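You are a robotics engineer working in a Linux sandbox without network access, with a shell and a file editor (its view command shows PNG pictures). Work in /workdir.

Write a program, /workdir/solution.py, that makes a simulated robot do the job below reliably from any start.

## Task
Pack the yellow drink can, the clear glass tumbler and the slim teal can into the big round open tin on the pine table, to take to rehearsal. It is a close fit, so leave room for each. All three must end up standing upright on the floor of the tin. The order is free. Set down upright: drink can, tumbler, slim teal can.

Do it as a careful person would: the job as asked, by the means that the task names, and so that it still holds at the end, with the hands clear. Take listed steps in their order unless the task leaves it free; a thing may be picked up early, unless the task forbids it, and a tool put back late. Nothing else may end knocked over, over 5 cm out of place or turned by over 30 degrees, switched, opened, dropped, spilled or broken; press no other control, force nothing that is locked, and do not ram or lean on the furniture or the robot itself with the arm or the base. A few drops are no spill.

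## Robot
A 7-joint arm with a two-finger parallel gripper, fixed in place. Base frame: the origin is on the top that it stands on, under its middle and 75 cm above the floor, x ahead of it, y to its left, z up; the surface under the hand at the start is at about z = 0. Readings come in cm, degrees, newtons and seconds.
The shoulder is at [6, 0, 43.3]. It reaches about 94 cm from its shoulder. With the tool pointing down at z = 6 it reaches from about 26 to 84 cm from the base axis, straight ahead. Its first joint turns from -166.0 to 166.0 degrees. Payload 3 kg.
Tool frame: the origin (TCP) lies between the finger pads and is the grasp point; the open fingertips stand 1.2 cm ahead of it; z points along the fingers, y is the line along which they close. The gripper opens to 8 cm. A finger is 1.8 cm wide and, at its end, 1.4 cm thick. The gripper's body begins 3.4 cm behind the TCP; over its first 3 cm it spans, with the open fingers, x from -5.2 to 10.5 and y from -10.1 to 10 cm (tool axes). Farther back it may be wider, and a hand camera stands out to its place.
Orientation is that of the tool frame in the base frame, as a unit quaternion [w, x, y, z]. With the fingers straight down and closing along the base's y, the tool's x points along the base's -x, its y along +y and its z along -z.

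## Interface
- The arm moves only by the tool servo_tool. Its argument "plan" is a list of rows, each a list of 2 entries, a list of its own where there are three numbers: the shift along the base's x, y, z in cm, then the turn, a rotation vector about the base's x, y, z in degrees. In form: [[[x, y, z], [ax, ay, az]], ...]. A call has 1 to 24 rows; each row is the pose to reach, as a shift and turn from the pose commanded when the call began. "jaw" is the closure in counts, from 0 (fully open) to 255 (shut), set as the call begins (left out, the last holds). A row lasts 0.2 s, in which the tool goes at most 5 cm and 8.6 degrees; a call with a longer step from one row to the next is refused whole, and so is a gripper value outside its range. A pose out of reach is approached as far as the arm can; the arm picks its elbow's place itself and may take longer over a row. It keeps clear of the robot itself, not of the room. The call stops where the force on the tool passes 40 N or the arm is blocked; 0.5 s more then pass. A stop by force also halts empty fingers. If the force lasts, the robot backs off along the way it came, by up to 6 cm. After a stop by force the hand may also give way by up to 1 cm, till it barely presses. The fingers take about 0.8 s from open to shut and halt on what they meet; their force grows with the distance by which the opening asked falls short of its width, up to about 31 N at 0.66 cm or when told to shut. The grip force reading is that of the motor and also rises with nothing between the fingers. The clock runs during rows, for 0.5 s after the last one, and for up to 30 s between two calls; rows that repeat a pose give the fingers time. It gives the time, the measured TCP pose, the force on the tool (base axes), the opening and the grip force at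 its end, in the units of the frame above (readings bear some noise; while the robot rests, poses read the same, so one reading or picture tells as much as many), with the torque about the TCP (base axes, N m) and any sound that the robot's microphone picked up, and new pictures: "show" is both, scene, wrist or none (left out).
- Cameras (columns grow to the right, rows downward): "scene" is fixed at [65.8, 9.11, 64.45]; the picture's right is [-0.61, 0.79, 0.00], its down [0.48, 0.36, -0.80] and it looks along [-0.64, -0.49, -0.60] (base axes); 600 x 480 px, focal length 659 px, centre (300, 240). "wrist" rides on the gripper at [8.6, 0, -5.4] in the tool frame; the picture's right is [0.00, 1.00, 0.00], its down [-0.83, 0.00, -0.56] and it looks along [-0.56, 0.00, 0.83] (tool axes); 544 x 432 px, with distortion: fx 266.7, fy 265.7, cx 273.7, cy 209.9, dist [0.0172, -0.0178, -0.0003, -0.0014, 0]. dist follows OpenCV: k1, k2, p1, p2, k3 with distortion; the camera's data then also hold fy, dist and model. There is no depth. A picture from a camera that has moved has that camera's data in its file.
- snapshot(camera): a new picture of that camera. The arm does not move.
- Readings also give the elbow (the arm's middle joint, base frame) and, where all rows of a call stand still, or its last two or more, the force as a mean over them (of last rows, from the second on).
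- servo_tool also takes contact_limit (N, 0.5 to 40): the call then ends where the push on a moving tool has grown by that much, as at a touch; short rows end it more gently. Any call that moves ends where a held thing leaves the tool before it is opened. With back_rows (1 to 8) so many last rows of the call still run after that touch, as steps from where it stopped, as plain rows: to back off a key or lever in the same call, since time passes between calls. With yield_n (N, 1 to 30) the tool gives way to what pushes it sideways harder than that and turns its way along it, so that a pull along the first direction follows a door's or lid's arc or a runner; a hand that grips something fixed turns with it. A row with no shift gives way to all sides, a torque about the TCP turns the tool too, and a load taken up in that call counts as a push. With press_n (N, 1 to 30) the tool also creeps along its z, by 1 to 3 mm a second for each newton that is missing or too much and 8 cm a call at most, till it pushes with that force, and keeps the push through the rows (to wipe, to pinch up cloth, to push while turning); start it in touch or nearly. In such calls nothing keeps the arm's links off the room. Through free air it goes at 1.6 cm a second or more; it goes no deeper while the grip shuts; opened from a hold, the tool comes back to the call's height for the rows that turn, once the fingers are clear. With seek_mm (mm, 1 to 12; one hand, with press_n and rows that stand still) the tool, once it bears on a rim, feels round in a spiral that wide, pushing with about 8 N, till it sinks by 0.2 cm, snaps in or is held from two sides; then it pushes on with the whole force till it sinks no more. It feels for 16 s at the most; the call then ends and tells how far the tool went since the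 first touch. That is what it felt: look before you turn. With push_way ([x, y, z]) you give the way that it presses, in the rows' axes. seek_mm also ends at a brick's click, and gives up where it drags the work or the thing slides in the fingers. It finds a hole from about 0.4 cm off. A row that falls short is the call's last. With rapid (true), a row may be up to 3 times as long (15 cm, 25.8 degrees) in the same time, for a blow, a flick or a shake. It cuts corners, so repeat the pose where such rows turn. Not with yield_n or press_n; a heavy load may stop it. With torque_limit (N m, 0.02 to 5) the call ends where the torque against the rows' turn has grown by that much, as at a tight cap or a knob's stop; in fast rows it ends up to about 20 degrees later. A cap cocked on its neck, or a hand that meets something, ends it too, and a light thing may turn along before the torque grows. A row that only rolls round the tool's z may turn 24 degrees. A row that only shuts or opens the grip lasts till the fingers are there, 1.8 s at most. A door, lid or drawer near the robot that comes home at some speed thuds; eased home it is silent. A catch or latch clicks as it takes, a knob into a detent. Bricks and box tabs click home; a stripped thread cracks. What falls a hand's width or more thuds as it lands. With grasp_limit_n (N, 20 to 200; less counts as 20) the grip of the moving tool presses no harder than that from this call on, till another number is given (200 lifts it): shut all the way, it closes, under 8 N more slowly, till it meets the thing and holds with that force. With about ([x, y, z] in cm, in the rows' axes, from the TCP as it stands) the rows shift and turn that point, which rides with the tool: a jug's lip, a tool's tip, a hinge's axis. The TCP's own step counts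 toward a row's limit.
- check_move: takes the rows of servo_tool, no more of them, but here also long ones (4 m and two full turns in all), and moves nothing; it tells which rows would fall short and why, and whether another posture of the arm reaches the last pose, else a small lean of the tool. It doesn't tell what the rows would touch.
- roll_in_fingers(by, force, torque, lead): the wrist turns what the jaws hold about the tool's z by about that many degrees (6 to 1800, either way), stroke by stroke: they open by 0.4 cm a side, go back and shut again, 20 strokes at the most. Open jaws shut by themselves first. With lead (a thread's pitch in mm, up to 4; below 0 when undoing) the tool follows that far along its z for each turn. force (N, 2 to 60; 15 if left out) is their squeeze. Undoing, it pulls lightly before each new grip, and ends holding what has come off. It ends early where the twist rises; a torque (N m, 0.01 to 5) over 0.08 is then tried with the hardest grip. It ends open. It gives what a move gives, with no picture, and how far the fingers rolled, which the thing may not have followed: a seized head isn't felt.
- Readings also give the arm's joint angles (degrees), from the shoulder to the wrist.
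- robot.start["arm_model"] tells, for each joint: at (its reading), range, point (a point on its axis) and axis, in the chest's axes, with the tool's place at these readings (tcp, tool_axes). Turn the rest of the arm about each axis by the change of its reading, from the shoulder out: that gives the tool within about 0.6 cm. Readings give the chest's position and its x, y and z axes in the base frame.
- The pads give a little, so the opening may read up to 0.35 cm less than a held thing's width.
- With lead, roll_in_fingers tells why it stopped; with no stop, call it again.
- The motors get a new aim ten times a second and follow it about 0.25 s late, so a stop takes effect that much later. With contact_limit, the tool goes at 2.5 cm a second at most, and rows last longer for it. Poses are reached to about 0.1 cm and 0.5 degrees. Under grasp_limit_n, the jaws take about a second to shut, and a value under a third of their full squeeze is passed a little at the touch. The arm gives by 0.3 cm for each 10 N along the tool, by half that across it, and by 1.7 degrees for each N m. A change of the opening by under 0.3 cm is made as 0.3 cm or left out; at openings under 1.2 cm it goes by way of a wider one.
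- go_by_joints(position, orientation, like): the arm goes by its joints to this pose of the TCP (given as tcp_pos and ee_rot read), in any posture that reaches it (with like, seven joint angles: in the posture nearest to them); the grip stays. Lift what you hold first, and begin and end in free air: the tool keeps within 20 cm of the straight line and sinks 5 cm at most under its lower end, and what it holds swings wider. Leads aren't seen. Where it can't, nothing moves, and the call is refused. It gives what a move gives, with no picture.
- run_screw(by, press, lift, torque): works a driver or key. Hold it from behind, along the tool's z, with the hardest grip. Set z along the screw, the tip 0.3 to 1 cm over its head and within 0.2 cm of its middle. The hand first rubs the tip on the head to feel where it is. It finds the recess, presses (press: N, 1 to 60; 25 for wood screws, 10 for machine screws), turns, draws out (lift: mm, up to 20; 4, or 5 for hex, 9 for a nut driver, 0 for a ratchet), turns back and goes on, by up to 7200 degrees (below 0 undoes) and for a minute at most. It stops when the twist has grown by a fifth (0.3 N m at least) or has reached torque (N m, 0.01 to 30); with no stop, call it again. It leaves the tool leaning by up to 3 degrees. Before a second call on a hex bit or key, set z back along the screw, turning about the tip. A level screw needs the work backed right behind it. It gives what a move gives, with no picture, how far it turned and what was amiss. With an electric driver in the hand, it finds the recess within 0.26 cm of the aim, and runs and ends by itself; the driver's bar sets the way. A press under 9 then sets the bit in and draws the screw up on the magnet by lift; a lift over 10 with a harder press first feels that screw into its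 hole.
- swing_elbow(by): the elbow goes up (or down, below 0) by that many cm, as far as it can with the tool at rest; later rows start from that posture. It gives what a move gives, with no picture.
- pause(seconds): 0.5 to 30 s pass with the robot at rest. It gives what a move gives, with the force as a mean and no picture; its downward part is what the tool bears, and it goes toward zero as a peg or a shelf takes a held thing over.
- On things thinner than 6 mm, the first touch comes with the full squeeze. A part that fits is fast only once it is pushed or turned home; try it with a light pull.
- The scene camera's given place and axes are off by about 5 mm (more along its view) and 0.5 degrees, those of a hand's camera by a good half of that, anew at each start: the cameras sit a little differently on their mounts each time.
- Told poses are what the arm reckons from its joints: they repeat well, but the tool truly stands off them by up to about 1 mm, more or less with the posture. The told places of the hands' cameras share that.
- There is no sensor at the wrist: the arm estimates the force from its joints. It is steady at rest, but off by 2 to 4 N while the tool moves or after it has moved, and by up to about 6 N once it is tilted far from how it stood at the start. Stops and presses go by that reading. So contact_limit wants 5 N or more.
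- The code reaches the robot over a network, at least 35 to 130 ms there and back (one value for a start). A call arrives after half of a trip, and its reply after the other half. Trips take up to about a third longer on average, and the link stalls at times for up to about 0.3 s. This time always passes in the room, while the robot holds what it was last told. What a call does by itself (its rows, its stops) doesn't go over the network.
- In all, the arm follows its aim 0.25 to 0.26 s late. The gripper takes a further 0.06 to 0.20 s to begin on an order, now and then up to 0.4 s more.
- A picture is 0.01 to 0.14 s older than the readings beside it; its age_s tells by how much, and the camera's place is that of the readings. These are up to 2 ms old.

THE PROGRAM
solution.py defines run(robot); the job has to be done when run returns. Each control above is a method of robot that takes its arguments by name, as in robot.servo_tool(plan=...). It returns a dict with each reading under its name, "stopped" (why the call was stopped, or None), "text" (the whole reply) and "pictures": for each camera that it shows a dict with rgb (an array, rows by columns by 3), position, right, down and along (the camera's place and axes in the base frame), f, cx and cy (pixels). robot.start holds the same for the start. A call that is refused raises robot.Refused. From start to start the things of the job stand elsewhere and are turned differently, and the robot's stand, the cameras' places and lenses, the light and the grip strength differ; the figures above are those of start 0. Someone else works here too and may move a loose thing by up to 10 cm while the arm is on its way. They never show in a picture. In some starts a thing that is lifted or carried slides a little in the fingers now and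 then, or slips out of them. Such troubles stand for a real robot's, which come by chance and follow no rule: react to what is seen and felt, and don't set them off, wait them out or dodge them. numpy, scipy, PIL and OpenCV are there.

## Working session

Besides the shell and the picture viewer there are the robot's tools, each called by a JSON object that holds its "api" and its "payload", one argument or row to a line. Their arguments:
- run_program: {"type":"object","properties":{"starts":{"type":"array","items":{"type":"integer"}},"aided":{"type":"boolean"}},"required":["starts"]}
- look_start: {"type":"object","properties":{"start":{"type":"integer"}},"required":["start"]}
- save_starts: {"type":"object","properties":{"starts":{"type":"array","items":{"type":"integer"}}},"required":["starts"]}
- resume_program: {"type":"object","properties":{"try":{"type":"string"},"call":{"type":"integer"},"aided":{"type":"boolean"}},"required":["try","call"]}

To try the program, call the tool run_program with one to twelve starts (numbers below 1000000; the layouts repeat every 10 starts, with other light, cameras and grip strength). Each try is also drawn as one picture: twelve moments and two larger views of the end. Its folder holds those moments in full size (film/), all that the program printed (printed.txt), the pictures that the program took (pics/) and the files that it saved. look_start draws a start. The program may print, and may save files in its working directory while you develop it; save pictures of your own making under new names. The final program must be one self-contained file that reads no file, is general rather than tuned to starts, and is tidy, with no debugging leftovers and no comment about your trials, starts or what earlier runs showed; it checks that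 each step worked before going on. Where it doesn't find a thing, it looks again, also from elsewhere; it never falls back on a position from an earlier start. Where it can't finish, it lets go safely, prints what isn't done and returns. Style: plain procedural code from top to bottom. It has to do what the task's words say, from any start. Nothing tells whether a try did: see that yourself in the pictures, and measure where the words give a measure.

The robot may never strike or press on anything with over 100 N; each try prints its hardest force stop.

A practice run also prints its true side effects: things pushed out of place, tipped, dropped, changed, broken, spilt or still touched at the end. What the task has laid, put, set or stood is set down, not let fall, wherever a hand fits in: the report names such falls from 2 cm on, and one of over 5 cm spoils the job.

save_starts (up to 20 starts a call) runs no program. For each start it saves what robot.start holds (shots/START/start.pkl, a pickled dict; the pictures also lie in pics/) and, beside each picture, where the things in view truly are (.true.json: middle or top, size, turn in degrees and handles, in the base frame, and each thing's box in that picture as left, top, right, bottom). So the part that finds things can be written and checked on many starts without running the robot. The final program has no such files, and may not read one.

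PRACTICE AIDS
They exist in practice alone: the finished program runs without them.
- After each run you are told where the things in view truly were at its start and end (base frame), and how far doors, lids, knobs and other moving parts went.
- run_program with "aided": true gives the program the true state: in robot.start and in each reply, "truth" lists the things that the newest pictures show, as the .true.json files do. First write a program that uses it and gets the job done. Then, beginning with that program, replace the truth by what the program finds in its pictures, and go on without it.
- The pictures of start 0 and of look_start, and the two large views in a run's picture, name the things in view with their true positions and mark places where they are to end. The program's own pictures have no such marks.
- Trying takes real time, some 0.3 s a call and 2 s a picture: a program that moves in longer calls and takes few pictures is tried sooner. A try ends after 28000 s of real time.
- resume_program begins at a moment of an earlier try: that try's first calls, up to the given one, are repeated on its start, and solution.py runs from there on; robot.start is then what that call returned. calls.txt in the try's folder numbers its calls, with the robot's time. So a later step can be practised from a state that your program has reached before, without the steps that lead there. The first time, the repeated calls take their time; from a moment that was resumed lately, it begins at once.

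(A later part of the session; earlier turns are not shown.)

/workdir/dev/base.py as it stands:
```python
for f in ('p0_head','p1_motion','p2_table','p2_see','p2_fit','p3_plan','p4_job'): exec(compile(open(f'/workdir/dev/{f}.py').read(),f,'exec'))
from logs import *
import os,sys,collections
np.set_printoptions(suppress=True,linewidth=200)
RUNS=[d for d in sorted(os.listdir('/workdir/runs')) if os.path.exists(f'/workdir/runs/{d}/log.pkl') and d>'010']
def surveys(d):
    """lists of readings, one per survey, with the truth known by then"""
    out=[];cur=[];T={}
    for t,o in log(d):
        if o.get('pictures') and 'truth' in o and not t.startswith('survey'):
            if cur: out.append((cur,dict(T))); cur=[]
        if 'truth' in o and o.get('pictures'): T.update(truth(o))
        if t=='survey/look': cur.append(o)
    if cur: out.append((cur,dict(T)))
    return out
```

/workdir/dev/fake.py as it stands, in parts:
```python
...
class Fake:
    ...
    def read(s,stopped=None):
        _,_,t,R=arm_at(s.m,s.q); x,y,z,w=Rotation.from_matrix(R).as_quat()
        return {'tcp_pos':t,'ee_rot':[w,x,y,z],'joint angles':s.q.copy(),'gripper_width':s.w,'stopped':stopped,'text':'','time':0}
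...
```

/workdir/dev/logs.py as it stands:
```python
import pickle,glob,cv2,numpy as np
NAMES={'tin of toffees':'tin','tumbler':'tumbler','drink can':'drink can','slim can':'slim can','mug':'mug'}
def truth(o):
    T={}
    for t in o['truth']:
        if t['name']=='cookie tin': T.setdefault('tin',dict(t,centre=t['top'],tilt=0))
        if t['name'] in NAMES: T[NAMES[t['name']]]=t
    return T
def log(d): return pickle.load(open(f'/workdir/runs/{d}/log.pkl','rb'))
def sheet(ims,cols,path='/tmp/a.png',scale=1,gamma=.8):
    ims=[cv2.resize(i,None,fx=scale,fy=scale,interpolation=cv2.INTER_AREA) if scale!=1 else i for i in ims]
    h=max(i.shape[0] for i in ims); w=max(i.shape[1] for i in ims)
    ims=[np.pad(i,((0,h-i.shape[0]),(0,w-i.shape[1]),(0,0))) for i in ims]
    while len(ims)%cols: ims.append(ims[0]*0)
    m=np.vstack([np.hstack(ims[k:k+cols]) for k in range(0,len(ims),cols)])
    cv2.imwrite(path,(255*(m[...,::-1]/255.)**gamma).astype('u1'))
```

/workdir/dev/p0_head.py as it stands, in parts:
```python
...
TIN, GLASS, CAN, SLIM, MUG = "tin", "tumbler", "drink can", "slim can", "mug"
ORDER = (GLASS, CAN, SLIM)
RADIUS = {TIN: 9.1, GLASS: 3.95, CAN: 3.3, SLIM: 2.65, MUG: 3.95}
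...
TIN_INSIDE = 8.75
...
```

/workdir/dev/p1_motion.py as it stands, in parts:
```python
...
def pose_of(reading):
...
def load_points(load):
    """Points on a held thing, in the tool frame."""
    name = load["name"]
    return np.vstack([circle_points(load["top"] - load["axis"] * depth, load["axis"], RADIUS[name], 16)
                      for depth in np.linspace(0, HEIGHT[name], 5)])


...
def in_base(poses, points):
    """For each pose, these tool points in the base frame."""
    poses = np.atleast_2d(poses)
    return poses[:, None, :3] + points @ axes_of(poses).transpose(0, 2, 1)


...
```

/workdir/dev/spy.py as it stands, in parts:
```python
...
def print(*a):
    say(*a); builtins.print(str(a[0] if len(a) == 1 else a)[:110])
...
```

{"api": "run_program", "payload": {
  "starts": [51,52,53,54,55,56,57,59,60,61,62,63],
  "aided": true
}}

```text
start 51: the program ran to its end; ended at 298 s after 224 calls; force stops 0; side effects: none; picture: runs/014_start51/film.png
truly, at the start (base frame, cm): drink can middle [53.7, 38.2, 5.8], turned -130.0 degrees; cookie tin top [43.1, 22.2, 0.4], turned 143.0 degrees; tumbler middle [41.2, 49.3, 4.6], turned 47.0 degrees; slim can middle [76.2, 43.7, 6.7], turned 47.0 degrees; tin of toffees middle [43.1, 22.2, 3.8], turned 143.0 degrees; lid middle [19.8, -12.7, 0.9], turned -45.0 degrees
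truly, at the end (base frame, cm): drink can middle [38.8, 23.8, 6.2], turned 151.0 degrees; tumbler middle [45.7, 19.4, 5.0], turned 17.0 degrees; slim can middle [45.0, 26.8, 7.1], turned -63.0 degrees; tin of toffees middle [43.1, 22.2, 3.8], turned 143.0 degrees
Trying again: the drink can is no longer where it was
Trying again: the slim can slipped out
Trying again: the slim can slipped out

start 52: the program ran to its end; ended at 164 s after 111 calls; force stops 0; side effects: none; picture: runs/014_start52/film.png
truly, at the start (base frame, cm): drink can middle [41.1, 35.4, 5.8], turned -68.0 degrees; cookie tin top [52.4, 8.3, 0.4], turned -14.0 degrees; tumbler middle [33.7, 20.2, 4.6], turned -143.0 degrees; slim can middle [74.9, 44.7, 6.7], turned -138.0 degrees; tin of toffees middle [52.4, 8.3, 3.8], turned -14.0 degrees
truly, at the end (base frame, cm): drink can middle [53.4, 12.7, 6.2], turned -53.0 degrees; tumbler middle [53.8, 4.5, 5.0], turned 148.0 degrees; slim can middle [47.5, 8.8, 7.1], turned 21.0 degrees; tin of toffees middle [52.4, 8.3, 3.8], turned -14.0 degrees

start 53: the program ran to its end; ended at 166 s after 115 calls; force stops 0; side effects: none; picture: runs/014_start53/film.png
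truly, at the start (base frame, cm): drink can middle [22.1, 8.1, 5.8], turned 30.0 degrees; cookie tin top [56.1, 11.0, 0.4], turned 25.0 degrees; tumbler middle [31.3, 20.4, 4.6], turned 45.0 degrees; slim can middle [39.5, 27.6, 6.7], turned 47.0 degrees; tin of toffees middle [56.1, 11.0, 3.8], turned 25.0 degrees
truly, at the end (base frame, cm): drink can middle [52.2, 9.2, 6.2], turned 170.0 degrees; tumbler middle [60.0, 10.5, 5.0], turned -75.0 degrees; slim can middle [54.6, 15.8, 7.1], turned 85.0 degrees; tin of toffees middle [56.1, 11.0, 3.8], turned 25.0 degrees

start 54: the program ran to its end; ended at 208 s after 145 calls; force stops 0; side effects: none; picture: runs/014_start54/film.png
truly, at the start (base frame, cm): drink can middle [46.9, 54.0, 5.8], turned -17.0 degrees; cookie tin top [57.1, 30.9, 0.4], turned -166.0 degrees; tumbler middle [55.6, 60.1, 4.6], turned -138.0 degrees; slim can middle [70.4, 45.0, 6.7], turned -41.0 degrees
truly, at the end (base frame, cm): drink can middle [52.6, 29.3, 6.2], turned -78.0 degrees; tumbler middle [60.8, 30.5, 5.0], turned 60.0 degrees; slim can middle [55.7, 35.9, 7.1], turned 5.0 degrees
Trying again: the drink can is no longer where it was

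start 55: the program ran to its end; ended at 232 s after 157 calls; force stops 0; side effects: none; picture: runs/014_start55/film.png
truly, at the start (base frame, cm): drink can middle [25.1, 35.4, 5.8], turned -33.0 degrees; cookie tin top [36.1, 7.7, 0.4], turned 98.0 degrees; tumbler middle [47.8, 54.8, 4.6], turned -132.0 degrees; slim can middle [70.3, 56.1, 6.7], turned -45.0 degrees
truly, at the end (base frame, cm): drink can middle [40.6, 7.9, 6.2], turned -112.0 degrees; cookie tin top [36.1, 7.7, 0.4], turned 98.0 degrees; tumbler middle [32.9, 6.0, 5.0], turned 82.0 degrees; slim can middle [35.9, 13.0, 7.1], turned -157.0 degrees; tin of toffees middle [36.1, 7.7, 3.8], turned 98.0 degrees
Trying again: the drink can slipped out

start 56: the program ran to its end; ended at 164 s after 113 calls; force stops 0; side effects: none; picture: runs/014_start56/film.png
truly, at the start (base frame, cm): drink can middle [32.9, 29.6, 5.8], turned -45.0 degrees; cookie tin top [48.9, 20.2, 0.4], turned -133.0 degrees; tumbler middle [45.0, 49.3, 4.6], turned -45.0 degrees; slim can middle [80.2, 43.4, 6.7], turned 59.0 degrees; tin of toffees middle [48.9, 20.2, 3.8], turned -133.0 degrees; lid middle [16.3, -16.3, 0.9], turned -45.0 degrees
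truly, at the end (base frame, cm): drink can middle [49.7, 15.6, 6.2], turned -13.0 degrees; cookie tin top [48.9, 20.2, 0.4], turned -133.0 degrees; tumbler middle [46.5, 23.1, 5.0], turned -66.0 degrees; slim can middle [53.7, 21.1, 7.1], turned -113.0 degrees; tin of toffees middle [48.9, 20.2, 3.8], turned -133.0 degrees

start 57: the program ran to its end; ended at 198 s after 144 calls; force stops 0; side effects: none; picture: runs/014_start57/film.png
truly, at the start (base frame, cm): drink can middle [21.4, 32.5, 5.8], turned -140.0 degrees; cookie tin top [45.9, 27.9, 0.4], turned 113.0 degrees; tumbler middle [40.4, 50.1, 4.6], turned 126.0 degrees; slim can middle [64.2, 43.0, 6.7], turned -45.0 degrees; tin of toffees middle [45.9, 27.9, 3.8], turned 113.0 degrees
truly, at the end (base frame, cm): drink can middle [42.4, 24.9, 6.2], turned 175.0 degrees; tumbler middle [49.6, 28.6, 5.0], turned 95.0 degrees; slim can middle [42.8, 32.0, 7.1], turned 20.0 degrees; tin of toffees middle [45.9, 27.9, 3.8], turned 113.0 degrees
Trying again: the tumbler is no longer where it was

start 59: the program ran to its end; ended at 211 s after 145 calls; force stops 0; side effects: none; picture: runs/014_start59/film.png
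truly, at the start (base frame, cm): drink can middle [5.4, -16.5, 5.8], turned -27.0 degrees; cookie tin top [11.9, -39.2, 0.4], turned -25.0 degrees; tumbler middle [31.7, -31.9, 4.6], turned 140.0 degrees; slim can middle [41.3, -41.0, 6.7], turned -130.0 degrees
truly, at the end (base frame, cm): drink can middle [14.4, -42.8, 6.2], turned 4.0 degrees; cookie tin top [11.9, -39.2, 0.4], turned -24.0 degrees; tumbler middle [11.5, -35.0, 5.0], turned 101.0 degrees; slim can middle [7.6, -41.8, 7.1], turned -78.0 degrees; tin of toffees middle [11.9, -39.2, 3.8], turned -24.0 degrees
Trying again: the tumbler is no longer where it was

start 60: the program ran to its end; ended at 163 s after 112 calls; force stops 0; side effects: none; picture: runs/014_start60/film.png
truly, at the start (base frame, cm): drink can middle [13.9, -17.2, 5.8], turned -47.0 degrees; cookie tin top [6.4, -34.9, 0.4], turned 161.0 degrees; tumbler middle [37.5, -33.4, 4.6], turned -43.0 degrees; slim can middle [28.2, -49.4, 6.7], turned 50.0 degrees; mug middle [30.1, -70.8, 4.8], turned -135.0 degrees; tin of toffees middle [6.4, -34.9, 3.8], turned 161.0 degrees
truly, at the end (base frame, cm): drink can middle [10.9, -34.8, 6.2], turned 26.0 degrees; cookie tin top [6.4, -34.9, 0.4], turned 161.0 degrees; tumbler middle [2.9, -33.1, 5.0], turned -136.0 degrees; slim can middle [6.0, -40.0, 7.1], turned -4.0 degrees; tin of toffees middle [6.4, -34.9, 3.8], turned 161.0 degrees

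start 61: the program ran to its end; ended at 247 s after 184 calls; force stops 0; side effects: none; picture: runs/014_start61/film.png
truly, at the start (base frame, cm): drink can middle [53.7, 38.2, 5.8], turned -130.0 degrees; cookie tin top [43.1, 22.2, 0.4], turned 143.0 degrees; tumbler middle [41.2, 49.3, 4.6], turned 47.0 degrees; slim can middle [76.2, 43.7, 6.7], turned 47.0 degrees; tin of toffees middle [43.1, 22.2, 3.8], turned 143.0 degrees
truly, at the end (base frame, cm): drink can middle [38.9, 24.1, 6.2], turned 164.0 degrees; tumbler middle [45.4, 19.2, 5.0], turned 20.0 degrees; slim can middle [45.3, 26.8, 7.1], turned -8.0 degrees; tin of toffees middle [43.1, 22.2, 3.8], turned 143.0 degrees
Trying again: the drink can is no longer where it was
Trying again: the slim can slipped out

start 62: the program ran to its end; ended at 161 s after 112 calls; force stops 0; side effects: none; picture: runs/014_start62/film.png
truly, at the start (base frame, cm): drink can middle [41.1, 35.4, 5.8], turned -68.0 degrees; cookie tin top [52.4, 8.3, 0.4], turned -14.0 degrees; tumbler middle [33.7, 20.2, 4.6], turned -143.0 degrees; slim can middle [74.9, 44.7, 6.7], turned -138.0 degrees; tin of toffees middle [52.4, 8.3, 3.8], turned -14.0 degrees
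truly, at the end (base frame, cm): drink can middle [53.2, 12.7, 6.2], turned -53.0 degrees; tumbler middle [53.8, 4.7, 5.0], turned 157.0 degrees; slim can middle [47.5, 8.6, 7.1], turned 21.0 degrees; tin of toffees middle [52.4, 8.3, 3.8], turned -14.0 degrees

start 63: the program ran to its end; ended at 214 s after 145 calls; force stops 0; side effects: none; picture: runs/014_start63/film.png
truly, at the start (base frame, cm): drink can middle [22.1, 8.1, 5.8], turned 31.0 degrees; cookie tin top [56.1, 11.0, 0.4], turned 25.0 degrees; tumbler middle [31.2, 20.4, 4.6], turned 45.0 degrees; slim can middle [39.4, 27.6, 6.7], turned 47.0 degrees; tin of toffees middle [56.1, 11.0, 3.8], turned 25.0 degrees; lid middle [23.3, -16.3, 0.9], turned -45.0 degrees
truly, at the end (base frame, cm): drink can middle [52.0, 9.5, 6.2], turned 156.0 degrees; cookie tin top [56.1, 11.0, 0.4], turned 25.0 degrees; tumbler middle [59.9, 10.3, 5.0], turned -89.0 degrees; slim can middle [54.8, 16.0, 7.1], turned 86.0 degrees; tin of toffees middle [56.1, 11.0, 3.8], turned 25.0 degrees
Trying again: the tumbler is no longer where it was
```

```bash
cd /workdir/dev; cat > rep.py <<'E'
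exec(open('/workdir/dev/base.py').read())
for d in RUNS:
    if not d.startswith(tuple(sys.argv[1:])): continue
    L=log(d); T0={};T={}; ev=[]
    for t,o in L:
        if 'truth' in o and o.get('pictures'):
            tt=truth(o)
            for k,v in tt.items(): T0.setdefault(k,v)
            T.update(tt)
        st=o.get('stopped') or ''
        if 'left the tool' in st:
            ld=o['load']; pts=in_base(pose_of(o),load_points(ld))[0]
            ev.append('SLIP %s f%.1f d%.0f'%(ld['name'][:4],pts[:,2].min(),np.linalg.norm(pts[:,:2].mean(0)-o['places']['tin'])))
        elif st and 'set_down' not in t: ev.append('STOP '+t+' '+st[:50])
        if o.get('sound'): ev.append('snd '+str(o['sound'])[:20])
    if not T: print(d,ev); continue
    c={k:np.array(v['centre'][:2]) for k,v in T.items()}
    gaps=[TIN_INSIDE-RADIUS[n]-np.linalg.norm(c[n]-c[TIN]) for n in ORDER]+[np.linalg.norm(c[a]-c[b])-RADIUS[a]-RADIUS[b] for a in ORDER for b in ORDER if a<b]
    print(d,'gap %.1f'%min(gaps),'tilt',max(T[n]['tilt'] for n in ORDER),'tin %.1f'%np.linalg.norm(c[TIN]-T0[TIN]['centre'][:2]),ev)
E
python3 rep.py 014
```

```text
014_start51 gap 0.8 tilt 0 tin 0.0 ['SLIP slim f7.6 d19', 'SLIP slim f5.7 d20']
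014_start52 gap 0.8 tilt 0 tin 0.0 []
014_start53 gap 0.7 tilt 0 tin 0.0 []
014_start54 gap 0.7 tilt 0 tin 0.0 []
014_start55 gap 0.7 tilt 0 tin 0.0 ['SLIP drin f4.1 d26']
014_start56 gap 0.8 tilt 0 tin 0.0 []
014_start57 gap 0.8 tilt 0 tin 0.0 []
014_start59 gap 0.6 tilt 0 tin 0.0 []
014_start60 gap 0.9 tilt 0 tin 0.0 []
014_start61 gap 0.8 tilt 0 tin 0.0 ['SLIP slim f4.0 d32']
014_start62 gap 0.8 tilt 0 tin 0.0 []
014_start63 gap 0.7 tilt 0 tin 0.0 []
```

{"api": "run_program", "payload": {
  "starts": [64,65,66,67,68,69,70,71,72,73,74,75],
  "aided": true
}}

```text
start 64: the program ran to its end; ended at 159 s after 112 calls; force stops 0; side effects: none; picture: runs/015_start64/film.png
truly, at the start (base frame, cm): drink can middle [46.9, 54.0, 5.8], turned -17.0 degrees; cookie tin top [57.1, 30.9, 0.4], turned -165.0 degrees; tumbler middle [55.6, 60.1, 4.6], turned -138.0 degrees; slim can middle [70.4, 45.0, 6.7], turned -41.0 degrees
truly, at the end (base frame, cm): drink can middle [52.9, 29.1, 6.2], turned -69.0 degrees; tumbler middle [61.0, 30.4, 5.0], turned 58.0 degrees; slim can middle [55.7, 35.8, 7.1], turned 2.0 degrees

start 65: the program ran to its end; ended at 329 s after 236 calls; force stops 0; side effects: none; picture: runs/015_start65/film.png
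truly, at the start (base frame, cm): drink can middle [25.1, 35.4, 5.8], turned -33.0 degrees; cookie tin top [36.1, 7.7, 0.4], turned 98.0 degrees; tumbler middle [47.8, 54.8, 4.6], turned -132.0 degrees; slim can middle [70.3, 56.1, 6.7], turned -45.0 degrees; tin of toffees middle [36.1, 7.7, 3.8], turned 98.0 degrees
truly, at the end (base frame, cm): drink can middle [40.6, 7.7, 6.2], turned -127.0 degrees; cookie tin top [36.1, 7.7, 0.4], turned 98.0 degrees; tumbler middle [32.7, 5.9, 5.0], turned 85.0 degrees; slim can middle [35.7, 12.6, 7.1], turned -158.0 degrees; tin of toffees middle [36.1, 7.7, 3.8], turned 98.0 degrees
Trying again: the drink can slipped out
Trying again: the slim can slipped out
Trying again: the slim can slipped out

start 66: the program ran to its end; ended at 166 s after 113 calls; force stops 0; side effects: none; picture: runs/015_start66/film.png
truly, at the start (base frame, cm): drink can middle [33.0, 29.6, 5.8], turned -45.0 degrees; cookie tin top [48.9, 20.2, 0.4], turned -134.0 degrees; tumbler middle [45.0, 49.3, 4.6], turned -45.0 degrees; slim can middle [80.3, 43.3, 6.7], turned 59.0 degrees; tin of toffees middle [48.9, 20.2, 3.8], turned -134.0 degrees
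truly, at the end (base frame, cm): drink can middle [45.3, 23.1, 6.2], turned -152.0 degrees; tumbler middle [50.4, 16.7, 5.0], turned -73.0 degrees; slim can middle [52.1, 24.0, 7.1], turned -89.0 degrees; tin of toffees middle [48.9, 20.2, 3.8], turned -134.0 degrees

start 67: the program ran to its end; ended at 155 s after 112 calls; force stops 0; side effects: none; picture: runs/015_start67/film.png
truly, at the start (base frame, cm): drink can middle [21.4, 32.5, 5.8], turned -140.0 degrees; cookie tin top [45.9, 27.9, 0.4], turned 113.0 degrees; tumbler middle [40.4, 50.1, 4.6], turned 126.0 degrees; slim can middle [64.2, 43.0, 6.7], turned -45.0 degrees; tin of toffees middle [45.9, 27.9, 3.8], turned 113.0 degrees; lid middle [19.8, -12.7, 0.9], turned -45.0 degrees
truly, at the end (base frame, cm): drink can middle [42.4, 24.7, 6.2], turned 175.0 degrees; cookie tin top [45.9, 27.9, 0.4], turned 113.0 degrees; tumbler middle [49.6, 28.8, 5.0], turned 105.0 degrees; slim can middle [42.7, 32.0, 7.1], turned 20.0 degrees; tin of toffees middle [45.9, 27.9, 3.8], turned 113.0 degrees

start 68: the program ran to its end; ended at 588 s after 468 calls; force stops 1, the hardest at 40 N; side effects: none; picture: runs/015_start68/film.png
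truly, at the start (base frame, cm): drink can middle [41.7, 50.4, 5.8], turned -162.0 degrees; cookie tin top [42.5, 13.9, 0.4], turned 74.0 degrees; tumbler middle [48.0, 35.6, 4.6], turned 127.0 degrees; slim can middle [55.1, 28.7, 6.7], turned -45.0 degrees; lid middle [19.8, -12.7, 0.9], turned -45.0 degrees; tin of toffees middle [42.5, 13.9, 3.8], turned 74.0 degrees
truly, at the end (base frame, cm): drink can middle [30.5, 41.6, 5.8], turned -162.0 degrees; tumbler middle [45.0, 11.3, 5.0], turned 62.0 degrees; slim can middle [44.2, 18.7, 7.1], turned -4.0 degrees; tin of toffees middle [42.5, 13.9, 3.8], turned 74.0 degrees
Trying again: nothing is seen on the table
Trying again: the drink can is no longer where it was
Trying again: the drink can slipped out
Trying again: no way to set the drink can down
Trying again: no way to set the drink can down
Trying again: no way to set the drink can down
Trying again: no way to set the drink can down
Trying again: no way to set the drink can down
Trying again: no way to set the drink can down
Trying again: no way to set the drink can down
Trying again: no way to set the drink can down
Trying again: the drink can slipped out
Not done: the drink can does not stand in the tin.

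start 69: the program ran to its end; ended at 165 s after 115 calls; force stops 0; side effects: none; picture: runs/015_start69/film.png
truly, at the start (base frame, cm): drink can middle [5.4, -16.5, 5.8], turned -27.0 degrees; cookie tin top [11.9, -39.2, 0.4], turned -25.0 degrees; tumbler middle [31.7, -31.9, 4.6], turned 140.0 degrees; slim can middle [41.3, -41.0, 6.7], turned -130.0 degrees
truly, at the end (base frame, cm): drink can middle [14.3, -43.0, 6.2], turned 4.0 degrees; tumbler middle [11.6, -35.2, 5.0], turned 110.0 degrees; slim can middle [7.7, -42.0, 7.1], turned -78.0 degrees; tin of toffees middle [11.9, -39.2, 3.8], turned -25.0 degrees

start 70: the program ran to its end; ended at 156 s after 113 calls; force stops 0; side effects: none; picture: runs/015_start70/film.png
truly, at the start (base frame, cm): drink can middle [13.9, -17.2, 5.8], turned -47.0 degrees; cookie tin top [6.4, -34.9, 0.4], turned 161.0 degrees; tumbler middle [37.5, -33.4, 4.6], turned -43.0 degrees; slim can middle [28.1, -49.4, 6.7], turned 50.0 degrees; tin of toffees middle [6.4, -34.9, 3.8], turned 161.0 degrees; lid middle [-12.7, -19.8, 0.9], turned -135.0 degrees
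truly, at the end (base frame, cm): drink can middle [10.7, -35.0, 6.2], turned 27.0 degrees; tumbler middle [3.1, -33.3, 5.0], turned -135.0 degrees; slim can middle [6.0, -40.1, 7.1], turned -4.0 degrees; tin of toffees middle [6.4, -34.9, 3.8], turned 161.0 degrees

start 71: the program ran to its end; ended at 153 s after 113 calls; force stops 0; side effects: none; picture: runs/015_start71/film.png
truly, at the start (base frame, cm): drink can middle [53.7, 38.2, 5.8], turned -130.0 degrees; cookie tin top [43.1, 22.2, 0.4], turned 143.0 degrees; tumbler middle [41.2, 49.3, 4.6], turned 47.0 degrees; slim can middle [76.2, 43.7, 6.7], turned 47.0 degrees; tin of toffees middle [43.1, 22.2, 3.8], turned 143.0 degrees
truly, at the end (base frame, cm): drink can middle [38.8, 23.7, 6.2], turned 153.0 degrees; tumbler middle [45.6, 19.3, 5.0], turned 19.0 degrees; slim can middle [45.0, 26.8, 7.1], turned -91.0 degrees; tin of toffees middle [43.1, 22.2, 3.8], turned 143.0 degrees

start 72: the program ran to its end; ended at 163 s after 111 calls; force stops 0; side effects: none; picture: runs/015_start72/film.png
truly, at the start (base frame, cm): drink can middle [41.1, 35.4, 5.8], turned -68.0 degrees; cookie tin top [52.4, 8.3, 0.4], turned -14.0 degrees; tumbler middle [33.7, 20.2, 4.6], turned -143.0 degrees; slim can middle [74.9, 44.7, 6.7], turned -138.0 degrees
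truly, at the end (base frame, cm): drink can middle [53.4, 12.8, 6.2], turned -53.0 degrees; tumbler middle [53.6, 4.8, 5.0], turned 156.0 degrees; slim can middle [47.4, 9.1, 7.1], turned 22.0 degrees; tin of toffees middle [52.4, 8.3, 3.8], turned -14.0 degrees

start 73: the program ran to its end; ended at 194 s after 145 calls; force stops 0; side effects: none; picture: runs/015_start73/film.png
truly, at the start (base frame, cm): drink can middle [22.1, 8.1, 5.8], turned 31.0 degrees; cookie tin top [56.1, 11.0, 0.4], turned 25.0 degrees; tumbler middle [31.2, 20.4, 4.6], turned 45.0 degrees; slim can middle [39.4, 27.6, 6.7], turned 47.0 degrees; tin of toffees middle [56.1, 11.0, 3.8], turned 25.0 degrees; mug middle [86.5, 33.8, 4.8], turned -45.0 degrees
truly, at the end (base frame, cm): drink can middle [54.0, 14.8, 6.2], turned 118.0 degrees; cookie tin top [56.1, 11.0, 0.4], turned 25.0 degrees; tumbler middle [59.4, 9.0, 5.0], turned -74.0 degrees; slim can middle [51.7, 8.0, 7.1], turned 32.0 degrees; tin of toffees middle [56.1, 11.0, 3.8], turned 25.0 degrees
Trying again: the drink can is no longer where it was

start 74: the program ran to its end; ended at 162 s after 113 calls; force stops 0; side effects: none; picture: runs/015_start74/film.png
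truly, at the start (base frame, cm): drink can middle [46.9, 54.0, 5.8], turned -17.0 degrees; cookie tin top [57.1, 30.9, 0.4], turned -166.0 degrees; tumbler middle [55.6, 60.1, 4.6], turned -138.0 degrees; slim can middle [70.4, 45.0, 6.7], turned -41.0 degrees; lid middle [19.8, -12.7, 0.9], turned -45.0 degrees; tin of toffees middle [57.1, 30.9, 3.8], turned -166.0 degrees
truly, at the end (base frame, cm): drink can middle [52.9, 29.0, 6.2], turned -68.0 degrees; tumbler middle [61.0, 30.4, 5.0], turned 61.0 degrees; slim can middle [55.6, 35.8, 7.1], turned -125.0 degrees

start 75: the program ran to its end; ended at 162 s after 115 calls; force stops 0; side effects: none; picture: runs/015_start75/film.png
truly, at the start (base frame, cm): drink can middle [25.1, 35.4, 5.8], turned -33.0 degrees; cookie tin top [36.1, 7.7, 0.4], turned 98.0 degrees; tumbler middle [47.8, 54.8, 4.6], turned -132.0 degrees; slim can middle [70.3, 56.1, 6.7], turned -45.0 degrees; tin of toffees middle [36.1, 7.7, 3.8], turned 98.0 degrees
truly, at the end (base frame, cm): drink can middle [41.1, 7.7, 6.2], turned 67.0 degrees; cookie tin top [36.1, 7.7, 0.4], turned 98.0 degrees; tumbler middle [32.9, 6.1, 5.0], turned 96.0 degrees; slim can middle [36.5, 12.9, 7.1], turned -156.0 degrees; tin of toffees middle [36.1, 7.7, 3.8], turned 98.0 degrees
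```

```bash
cd /workdir/dev; python3 rep.py 015; cut -c1-260 ../runs/015_start68/notes.txt | head -70
```

```text
015_start64 gap 0.9 tilt 0 tin 0.0 []
015_start65 gap 0.7 tilt 0 tin 0.0 ['SLIP drin f4.0 d21', 'SLIP slim f4.0 d55', 'SLIP slim f4.1 d56']
015_start66 gap 0.8 tilt 0 tin 0.0 []
015_start67 gap 0.7 tilt 0 tin 0.0 []
015_start68 gap -25.2 tilt 0 tin 0.0 ['STOP free_hand/let_go stopped in row 5: the force on the tool passed its', 'SLIP drin f4.1 d34', 'SLIP drin f4.0 d28']
015_start69 gap 0.7 tilt 0 tin 0.0 []
015_start70 gap 0.5 tilt 0 tin 0.0 []
015_start71 gap 0.8 tilt 0 tin 0.0 []
015_start72 gap 0.8 tilt 0 tin 0.0 []
015_start73 gap 0.7 tilt 0 tin 0.0 []
015_start74 gap 0.8 tilt 0 tin 0.0 []
015_start75 gap 0.5 tilt 0 tin 0.0 []
survey [] call 1 t 0.8 cpu 0.5 [32.7, -7.8, 25.6, 0.0, 0.0, -0.0] w 8.0 [29.0, -45.0, -62.0, 173.0, -56.0, 48.0, 21.0]
Trying again: nothing is seen on the table
    3 servo_tool free_hand/let_go 3.6 [36.15, -8.73, 26.48] [0.3, -1.6, 2.1] 8.0 stopped in row 5: the force on the tool passed its limit at 40 N (the readings are from af  
free_hand [] call 3 t 3.6 cpu 0.0 [36.2, -8.7, 26.5, -0.1, -0.1, 0.1] w 8.0 [36.0, -40.0, -64.0, 167.0, -53.0, 47.0, 20.0]
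    7 go_by_joints survey/straighten_arm 10.6 [32.47, 18.75, 33.95] [0.7, 0.7, 3.5] 8.0   [35.2, -9.0, 2.4, 141.5, -3.5, 82.6, -5.3]
survey [] call 30 t 35.5 cpu 3.0 [29.6, 21.6, 36.9, 129.5, 36.0, 0.1] w 8.0 [41.0, -31.0, 19.0, 159.0, -28.0, 64.0, -58.0]
   places {'tin': [42.5, 14.0], 'drink can': [41.6, 50.4], 'slim can': [55.1, 28.9], 'tumbler': [48.0, 35.7], 'mug': [86.0, 48.0]} [] [-0.    0.03 -0.28 -0.12  0.01  0.19] {}
pick_up ['tumbler'] call 36 t 48.6 cpu 0.1 [44.2, 35.0, 6.8, 100.8, -0.1, 3.3] w 0.36 [34.0, 39.0, 5.0, 129.0, -25.0, 11.0, -38.0]
carry [] call 42 t 54.3 cpu 0.6 [43.0, 14.1, 16.1, 35.7, -0.2, 3.6] w 0.36 [30.0, 12.0, -9.0, 156.0, -9.0, 11.0, -6.0]
    46 servo_tool pack/set_down 62.2 [42.84, 14.27, 7.8] [-0.5, -1.3, -0.9] 0.32 stopped in row 9: the force on the tool changed by as much as was asked; the commanded pos  
    47 servo_tool pack/set_down 63.3 [42.84, 14.27, 7.81] [-0.1, -2.1, -1.1] 0.32 stopped in row 3: the force on the tool changed by as much as was asked; the commanded pos  
set_down [] call 49 t 66.6 cpu 0.0 [42.8, 14.2, 21.8, 36.1, -0.1, 3.0] w 2.42 [29.0, 0.0, -8.0, 158.0, -8.0, 21.0, -8.0]
pick_up ['drink can'] call 54 t 72.8 cpu 0.1 [41.6, 50.4, 15.2, 74.7, 0.3, 0.2] w 8.0 [47.0, 37.0, 8.0, 111.0, -9.0, 33.0, -14.0]
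Trying again: the drink can is no longer where it was
free_hand [] call 56 t 75.8 cpu 0.0 [41.7, 50.5, 26.0, 74.7, 0.3, 0.2] w 8.0 [45.0, 25.0, 10.0, 112.0, -6.0, 44.0, -16.0]
survey [] call 82 t 104.5 cpu 2.9 [29.6, 21.6, 37.0, 129.9, 35.7, -0.3] w 8.0 [42.0, -31.0, 18.0, 159.0, -28.0, 65.0, -58.0]
   places {'tin': [42.5, 14.0], 'drink can': [35.2, 51.8], 'slim can': [55.1, 28.9], 'mug': [86.1, 48.0], 'tumbler': [45.1, 11.3]} ['tumbler'] [-0.05 -0.04 -0.35 -0.2   0.02  0.17] {}
pick_up ['drink can'] call 88 t 117.0 cpu 0.1 [35.2, 51.9, 9.0, 80.7, -0.2, -0.0] w 6.57 [48.0, 43.0, 12.0, 113.0, -19.0, 26.0, -7.0]
    94 servo_tool pack/carry 119.8 [33.71, 46.72, 13.13] [-0.5, -1.8, 2.5] 0.13 stopped in row 6: the held thing left the tool; the commanded pose is now the measured one  
carry [] call 94 t 119.8 cpu 0.6 [33.7, 46.7, 13.1, 62.4, -0.3, 0.0] w 0.13 [48.0, 31.0, 10.0, 127.0, -14.0, 23.0, 7.0]
Trying again: the drink can slipped out
free_hand [] call 96 t 123.2 cpu 0.0 [33.7, 46.8, 26.0, 62.5, -0.4, -0.0] w 2.39 [43.0, 14.0, 16.0, 129.0, -6.0, 37.0, 1.0]
survey [] call 122 t 152.1 cpu 3.0 [29.5, 21.7, 36.9, 129.7, 35.7, -0.1] w 8.0 [37.0, -32.0, 22.0, 160.0, -26.0, 63.0, -60.0]
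   places {'tin': [42.5, 14.0], 'drink can': [34.7, 51.6], 'slim can': [55.1, 28.9], 'mug': [86.1, 48.0], 'tumbler': [45.1, 11.3]} ['tumbler'] [-0.   -0.01 -0.36 -0.15 -0.04  0.14] {}
pick_up ['slim can'] call 128 t 165.7 cpu 0.1 [55.1, 28.9, 11.0, 50.6, -0.3, -0.0] w 5.25 [22.0, 37.0, 7.0, 120.0, -11.0, 23.0, -13.0]
carry [] call 134 t 169.6 cpu 0.6 [44.3, 18.9, 22.3, 91.2, -0.2, -0.1] w 5.25 [7.0, 4.0, 19.0, 151.0, -2.0, 25.0, -63.0]
    138 servo_tool pack/set_down 178.6 [44.19, 18.92, 11.41] [0.3, -1.8, -2.4] 5.25 stopped in row 11: the force on the tool changed by as much as was asked; the commanded po  
    139 servo_tool pack/set_down 179.9 [44.21, 18.92, 11.41] [0.8, -0.2, -2.2] 5.25 stopped in row 3: the force on the tool changed by as much as was asked; the commanded pos  
set_down [] call 141 t 183.1 cpu 0.0 [44.1, 18.9, 25.4, 91.6, -0.2, -0.2] w 6.95 [5.0, -2.0, 22.0, 151.0, 2.0, 30.0, -67.0]
pick_up ['drink can'] call 148 t 193.6 cpu 0.1 [34.7, 51.7, 9.1, 80.8, -0.1, -0.1] w 6.57 [43.0, 44.0, 17.0, 113.0, -26.0, 27.0, -2.0]
carry [] call 148 t 193.6 cpu 0.0 [34.7, 51.7, 9.1, 80.8, -0.1, -0.1] w 6.57 [43.0, 44.0, 17.0, 113.0, -26.0, 27.0, -2.0]
Trying again: no way to set the drink can down
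carry [] call 154 t 196.8 cpu 0.7 [30.0, 41.9, 13.1, 80.3, -0.2, -0.0] w 6.57 [38.0, 27.0, 18.0, 138.0, -27.0, 18.0, -1.0]
    157 servo_tool free_hand/set_down 202.3 [30.06, 42.03, 9.1] [0.6, -0.2, -1.4] 6.57 stopped in row 11: the force on the tool changed by as much as was asked; the commanded po  
    158 servo_tool free_hand/set_down 203.5 [30.07, 42.03, 9.09] [-0.5, 0.1, -1.5] 6.57 stopped in row 3: the force on the tool changed by as much as was asked; the commanded pos  
set_down [] call 160 t 206.6 cpu 0.0 [30.1, 42.0, 23.1, 80.4, -0.2, -0.0] w 7.98 [28.0, 11.0, 30.0, 140.0, -11.0, 30.0, -12.0]
free_hand [] call 160 t 206.6 cpu 0.7 [30.1, 42.0, 23.1, 80.4, -0.2, -0.0] w 7.98 [28.0, 11.0, 30.0, 140.0, -11.0, 30.0, -12.0]
    164 go_by_joints survey/straighten_arm 211.7 [32.34, 18.79, 34.07] [0.9, 0.5, 1.0] 7.98   [35.2, -9.4, 2.6, 141.7, -3.6, 82.5, -5.1]
survey [] call 187 t 236.8 cpu 2.8 [29.6, 21.7, 36.9, 129.8, 36.1, 0.1] w 7.98 [40.0, -31.0, 19.0, 159.0, -28.0, 64.0, -58.0]
   places {'tin': [42.5, 14.0], 'drink can': [30.0, 41.9], 'slim can': [44.2, 18.9], 'mug': [86.1, 48.0], 'tumbler': [45.1, 11.3]} ['tumbler', 'slim can'] [ 0.    0.01 -0.34 -0.13 -0.01  0.16] {}
pick_up ['drink can'] call 193 t 249.4 cpu 0.1 [30.0, 42.0, 9.1, 80.3, -0.1, -0.1] w 6.57 [47.0, 33.0, 9.0, 136.0, -22.0, 13.0, -4.0]
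carry [] call 193 t 249.4 cpu 0.0 [30.0, 42.0, 9.1, 80.3, -0.1, -0.1] w 6.57 [47.0, 33.0, 9.0, 136.0, -22.0, 13.0, -4.0]
Trying again: no way to set the drink can down
carry [] call 199 t 252.6 cpu 0.6 [39.0, 36.0, 13.0, 67.3, -0.2, -0.3] w 6.57 [34.0, 26.0, 11.0, 137.0, -15.0, 17.0, -9.0]
    202 servo_tool free_hand/set_down 258.0 [38.96, 35.94, 9.09] [0.5, -1.8, -2.0] 6.57 stopped in row 12: the force on the tool changed by as much as was asked; the commanded po  
    203 servo_tool free_hand/set_down 259.3 [38.96, 35.93, 9.09] [0.9, -1.9, -2.0] 6.57 stopped in row 3: the force on the tool changed by as much as was asked; the commanded pos  
set_down [] call 205 t 262.4 cpu 0.0 [38.9, 35.9, 23.1, 67.4, -0.1, 0.1] w 7.98 [29.0, 11.0, 18.0, 140.0, -7.0, 30.0, -15.0]
free_hand [] call 205 t 262.4 cpu 0.6 [38.9, 35.9, 23.1, 67.4, -0.1, 0.1] w 7.98 [29.0, 11.0, 18.0, 140.0, -7.0, 30.0, -15.0]
survey [] call 231 t 290.8 cpu 2.9 [29.6, 21.7, 37.0, 130.0, 36.0, -0.5] w 7.98 [32.0, -33.0, 28.0, 160.0, -22.0, 62.0, -63.0]
   places {'tin': [42.5, 14.0], 'drink can': [38.9, 35.9], 'slim can': [44.1, 19.0], 'mug': [86.1, 48.0], 'tumbler': [45.0, 11.3]} ['tumbler', 'slim can'] [ 0.02 -0.02 -0.35 -0.16 -0.02  0.16] {}
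pick_up ['drink can'] call 237 t 303.7 cpu 0.1 [38.9, 35.9, 9.1, 67.6, -0.1, 0.1] w 6.57 [32.0, 33.0, 11.0, 135.0, -26.0, 14.0, -0.0]
carry [] call 237 t 303.7 cpu 0.0 [38.9, 35.9, 9.1, 67.6, -0.1, 0.1] w 6.57 [32.0, 33.0, 11.0, 135.0, -26.0, 14.0, -0.0]
Trying again: no way to set the drink can down
carry [] call 243 t 306.9 cpu 0.6 [30.0, 42.0, 13.1, 80.2, -0.1, 0.1] w 6.57 [38.0, 27.0, 18.0, 137.0, -27.0, 18.0, -0.0]
    246 servo_tool free_hand/set_down 312.4 [30.04, 41.97, 9.14] [-0.3, -1.0, -2.3] 6.57 stopped in row 11: the force on the tool changed by as much as was asked; the commanded po  
    247 servo_tool free_hand/set_down 313.6 [30.05, 41.98, 9.13] [0.0, -0.9, -1.8] 6.57 stopped in row 3: the force on the tool changed by as much as was asked; the commanded pos  
set_down [] call 249 t 316.8 cpu 0.0 [30.0, 41.9, 23.1, 80.1, -0.2, -0.0] w 7.98 [28.0, 11.0, 31.0, 141.0, -12.0, 30.0, -12.0]
free_hand [] call 249 t 316.8 cpu 0.6 [30.0, 41.9, 23.1, 80.1, -0.2, -0.0] w 7.98 [28.0, 11.0, 31.0, 141.0, -12.0, 30.0, -12.0]
    253 go_by_joints survey/straighten_arm 321.9 [32.39, 18.86, 34.03] [0.9, -1.2, 0.9] 7.98   [35.2, -9.3, 2.7, 141.7, -3.7, 82.3, -5.3]
survey [] call 276 t 348.5 cpu 3.2 [29.6, 21.6, 37.0, 129.8, 36.0, 0.2] w 7.98 [40.0, -31.0, 19.0, 160.0, -27.0, 64.0, -59.0]
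   places {'tin': [42.5, 14.0], 'drink can': [30.0, 42.0], 'slim can': [44.2, 19.0], 'mug': [86.1, 48.0], 'tumbler': [45.1, 11.3]} ['tumbler', 'slim can'] [-0.04 -0.   -0.36 -0.14  0.04  0.17] {}
pick_up ['drink can'] call 282 t 361.4 cpu 0.1 [30.0, 42.1, 9.1, 80.3, 0.3, -0.2] w 6.57 [47.0, 33.0, 10.0, 135.0, -22.0, 14.0, -4.0]
carry [] call 282 t 361.4 cpu 0.0 [30.0, 42.1, 9.1, 80.3, 0.3, -0.2] w 6.57 [47.0, 33.0, 10.0, 135.0, -22.0, 14.0, -4.0]
Trying again: no way to set the drink can down
carry [] call 288 t 364.7 cpu 0.7 [39.0, 36.0, 13.0, 67.7, 0.1, 0.1] w 6.57 [34.0, 26.0, 11.0, 137.0, -16.0, 18.0, -8.0]
    291 servo_tool free_hand/set_down 370.1 [39.01, 36.09, 9.06] [1.7, -2.2, -1.8] 6.57 stopped in row 12: the force on the tool changed by as much as was asked; the commanded po  
    292 servo_tool free_hand/set_down 371.4 [39.0, 36.09, 9.06] [1.4, -1.9, -1.9] 6.57 stopped in row 3: the force on the tool changed by as much as was asked; the commanded pos  
set_down [] call 294 t 374.5 cpu 0.0 [39.0, 36.1, 23.1, 67.4, 0.3, -0.1] w 7.98 [29.0, 11.0, 18.0, 139.0, -7.0, 31.0, -15.0]
free_hand [] call 294 t 374.5 cpu 0.7 [39.0, 36.1, 23.1, 67.4, 0.3, -0.1] w 7.98 [29.0, 11.0, 18.0, 139.0, -7.0, 31.0, -15.0]
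survey [] call 320 t 403.0 cpu 3.1 [29.6, 21.6, 37.0, 130.1, 36.1, -0.0] w 7.98 [32.0, -33.0, 28.0, 160.0, -23.0, 62.0, -63.0]
```

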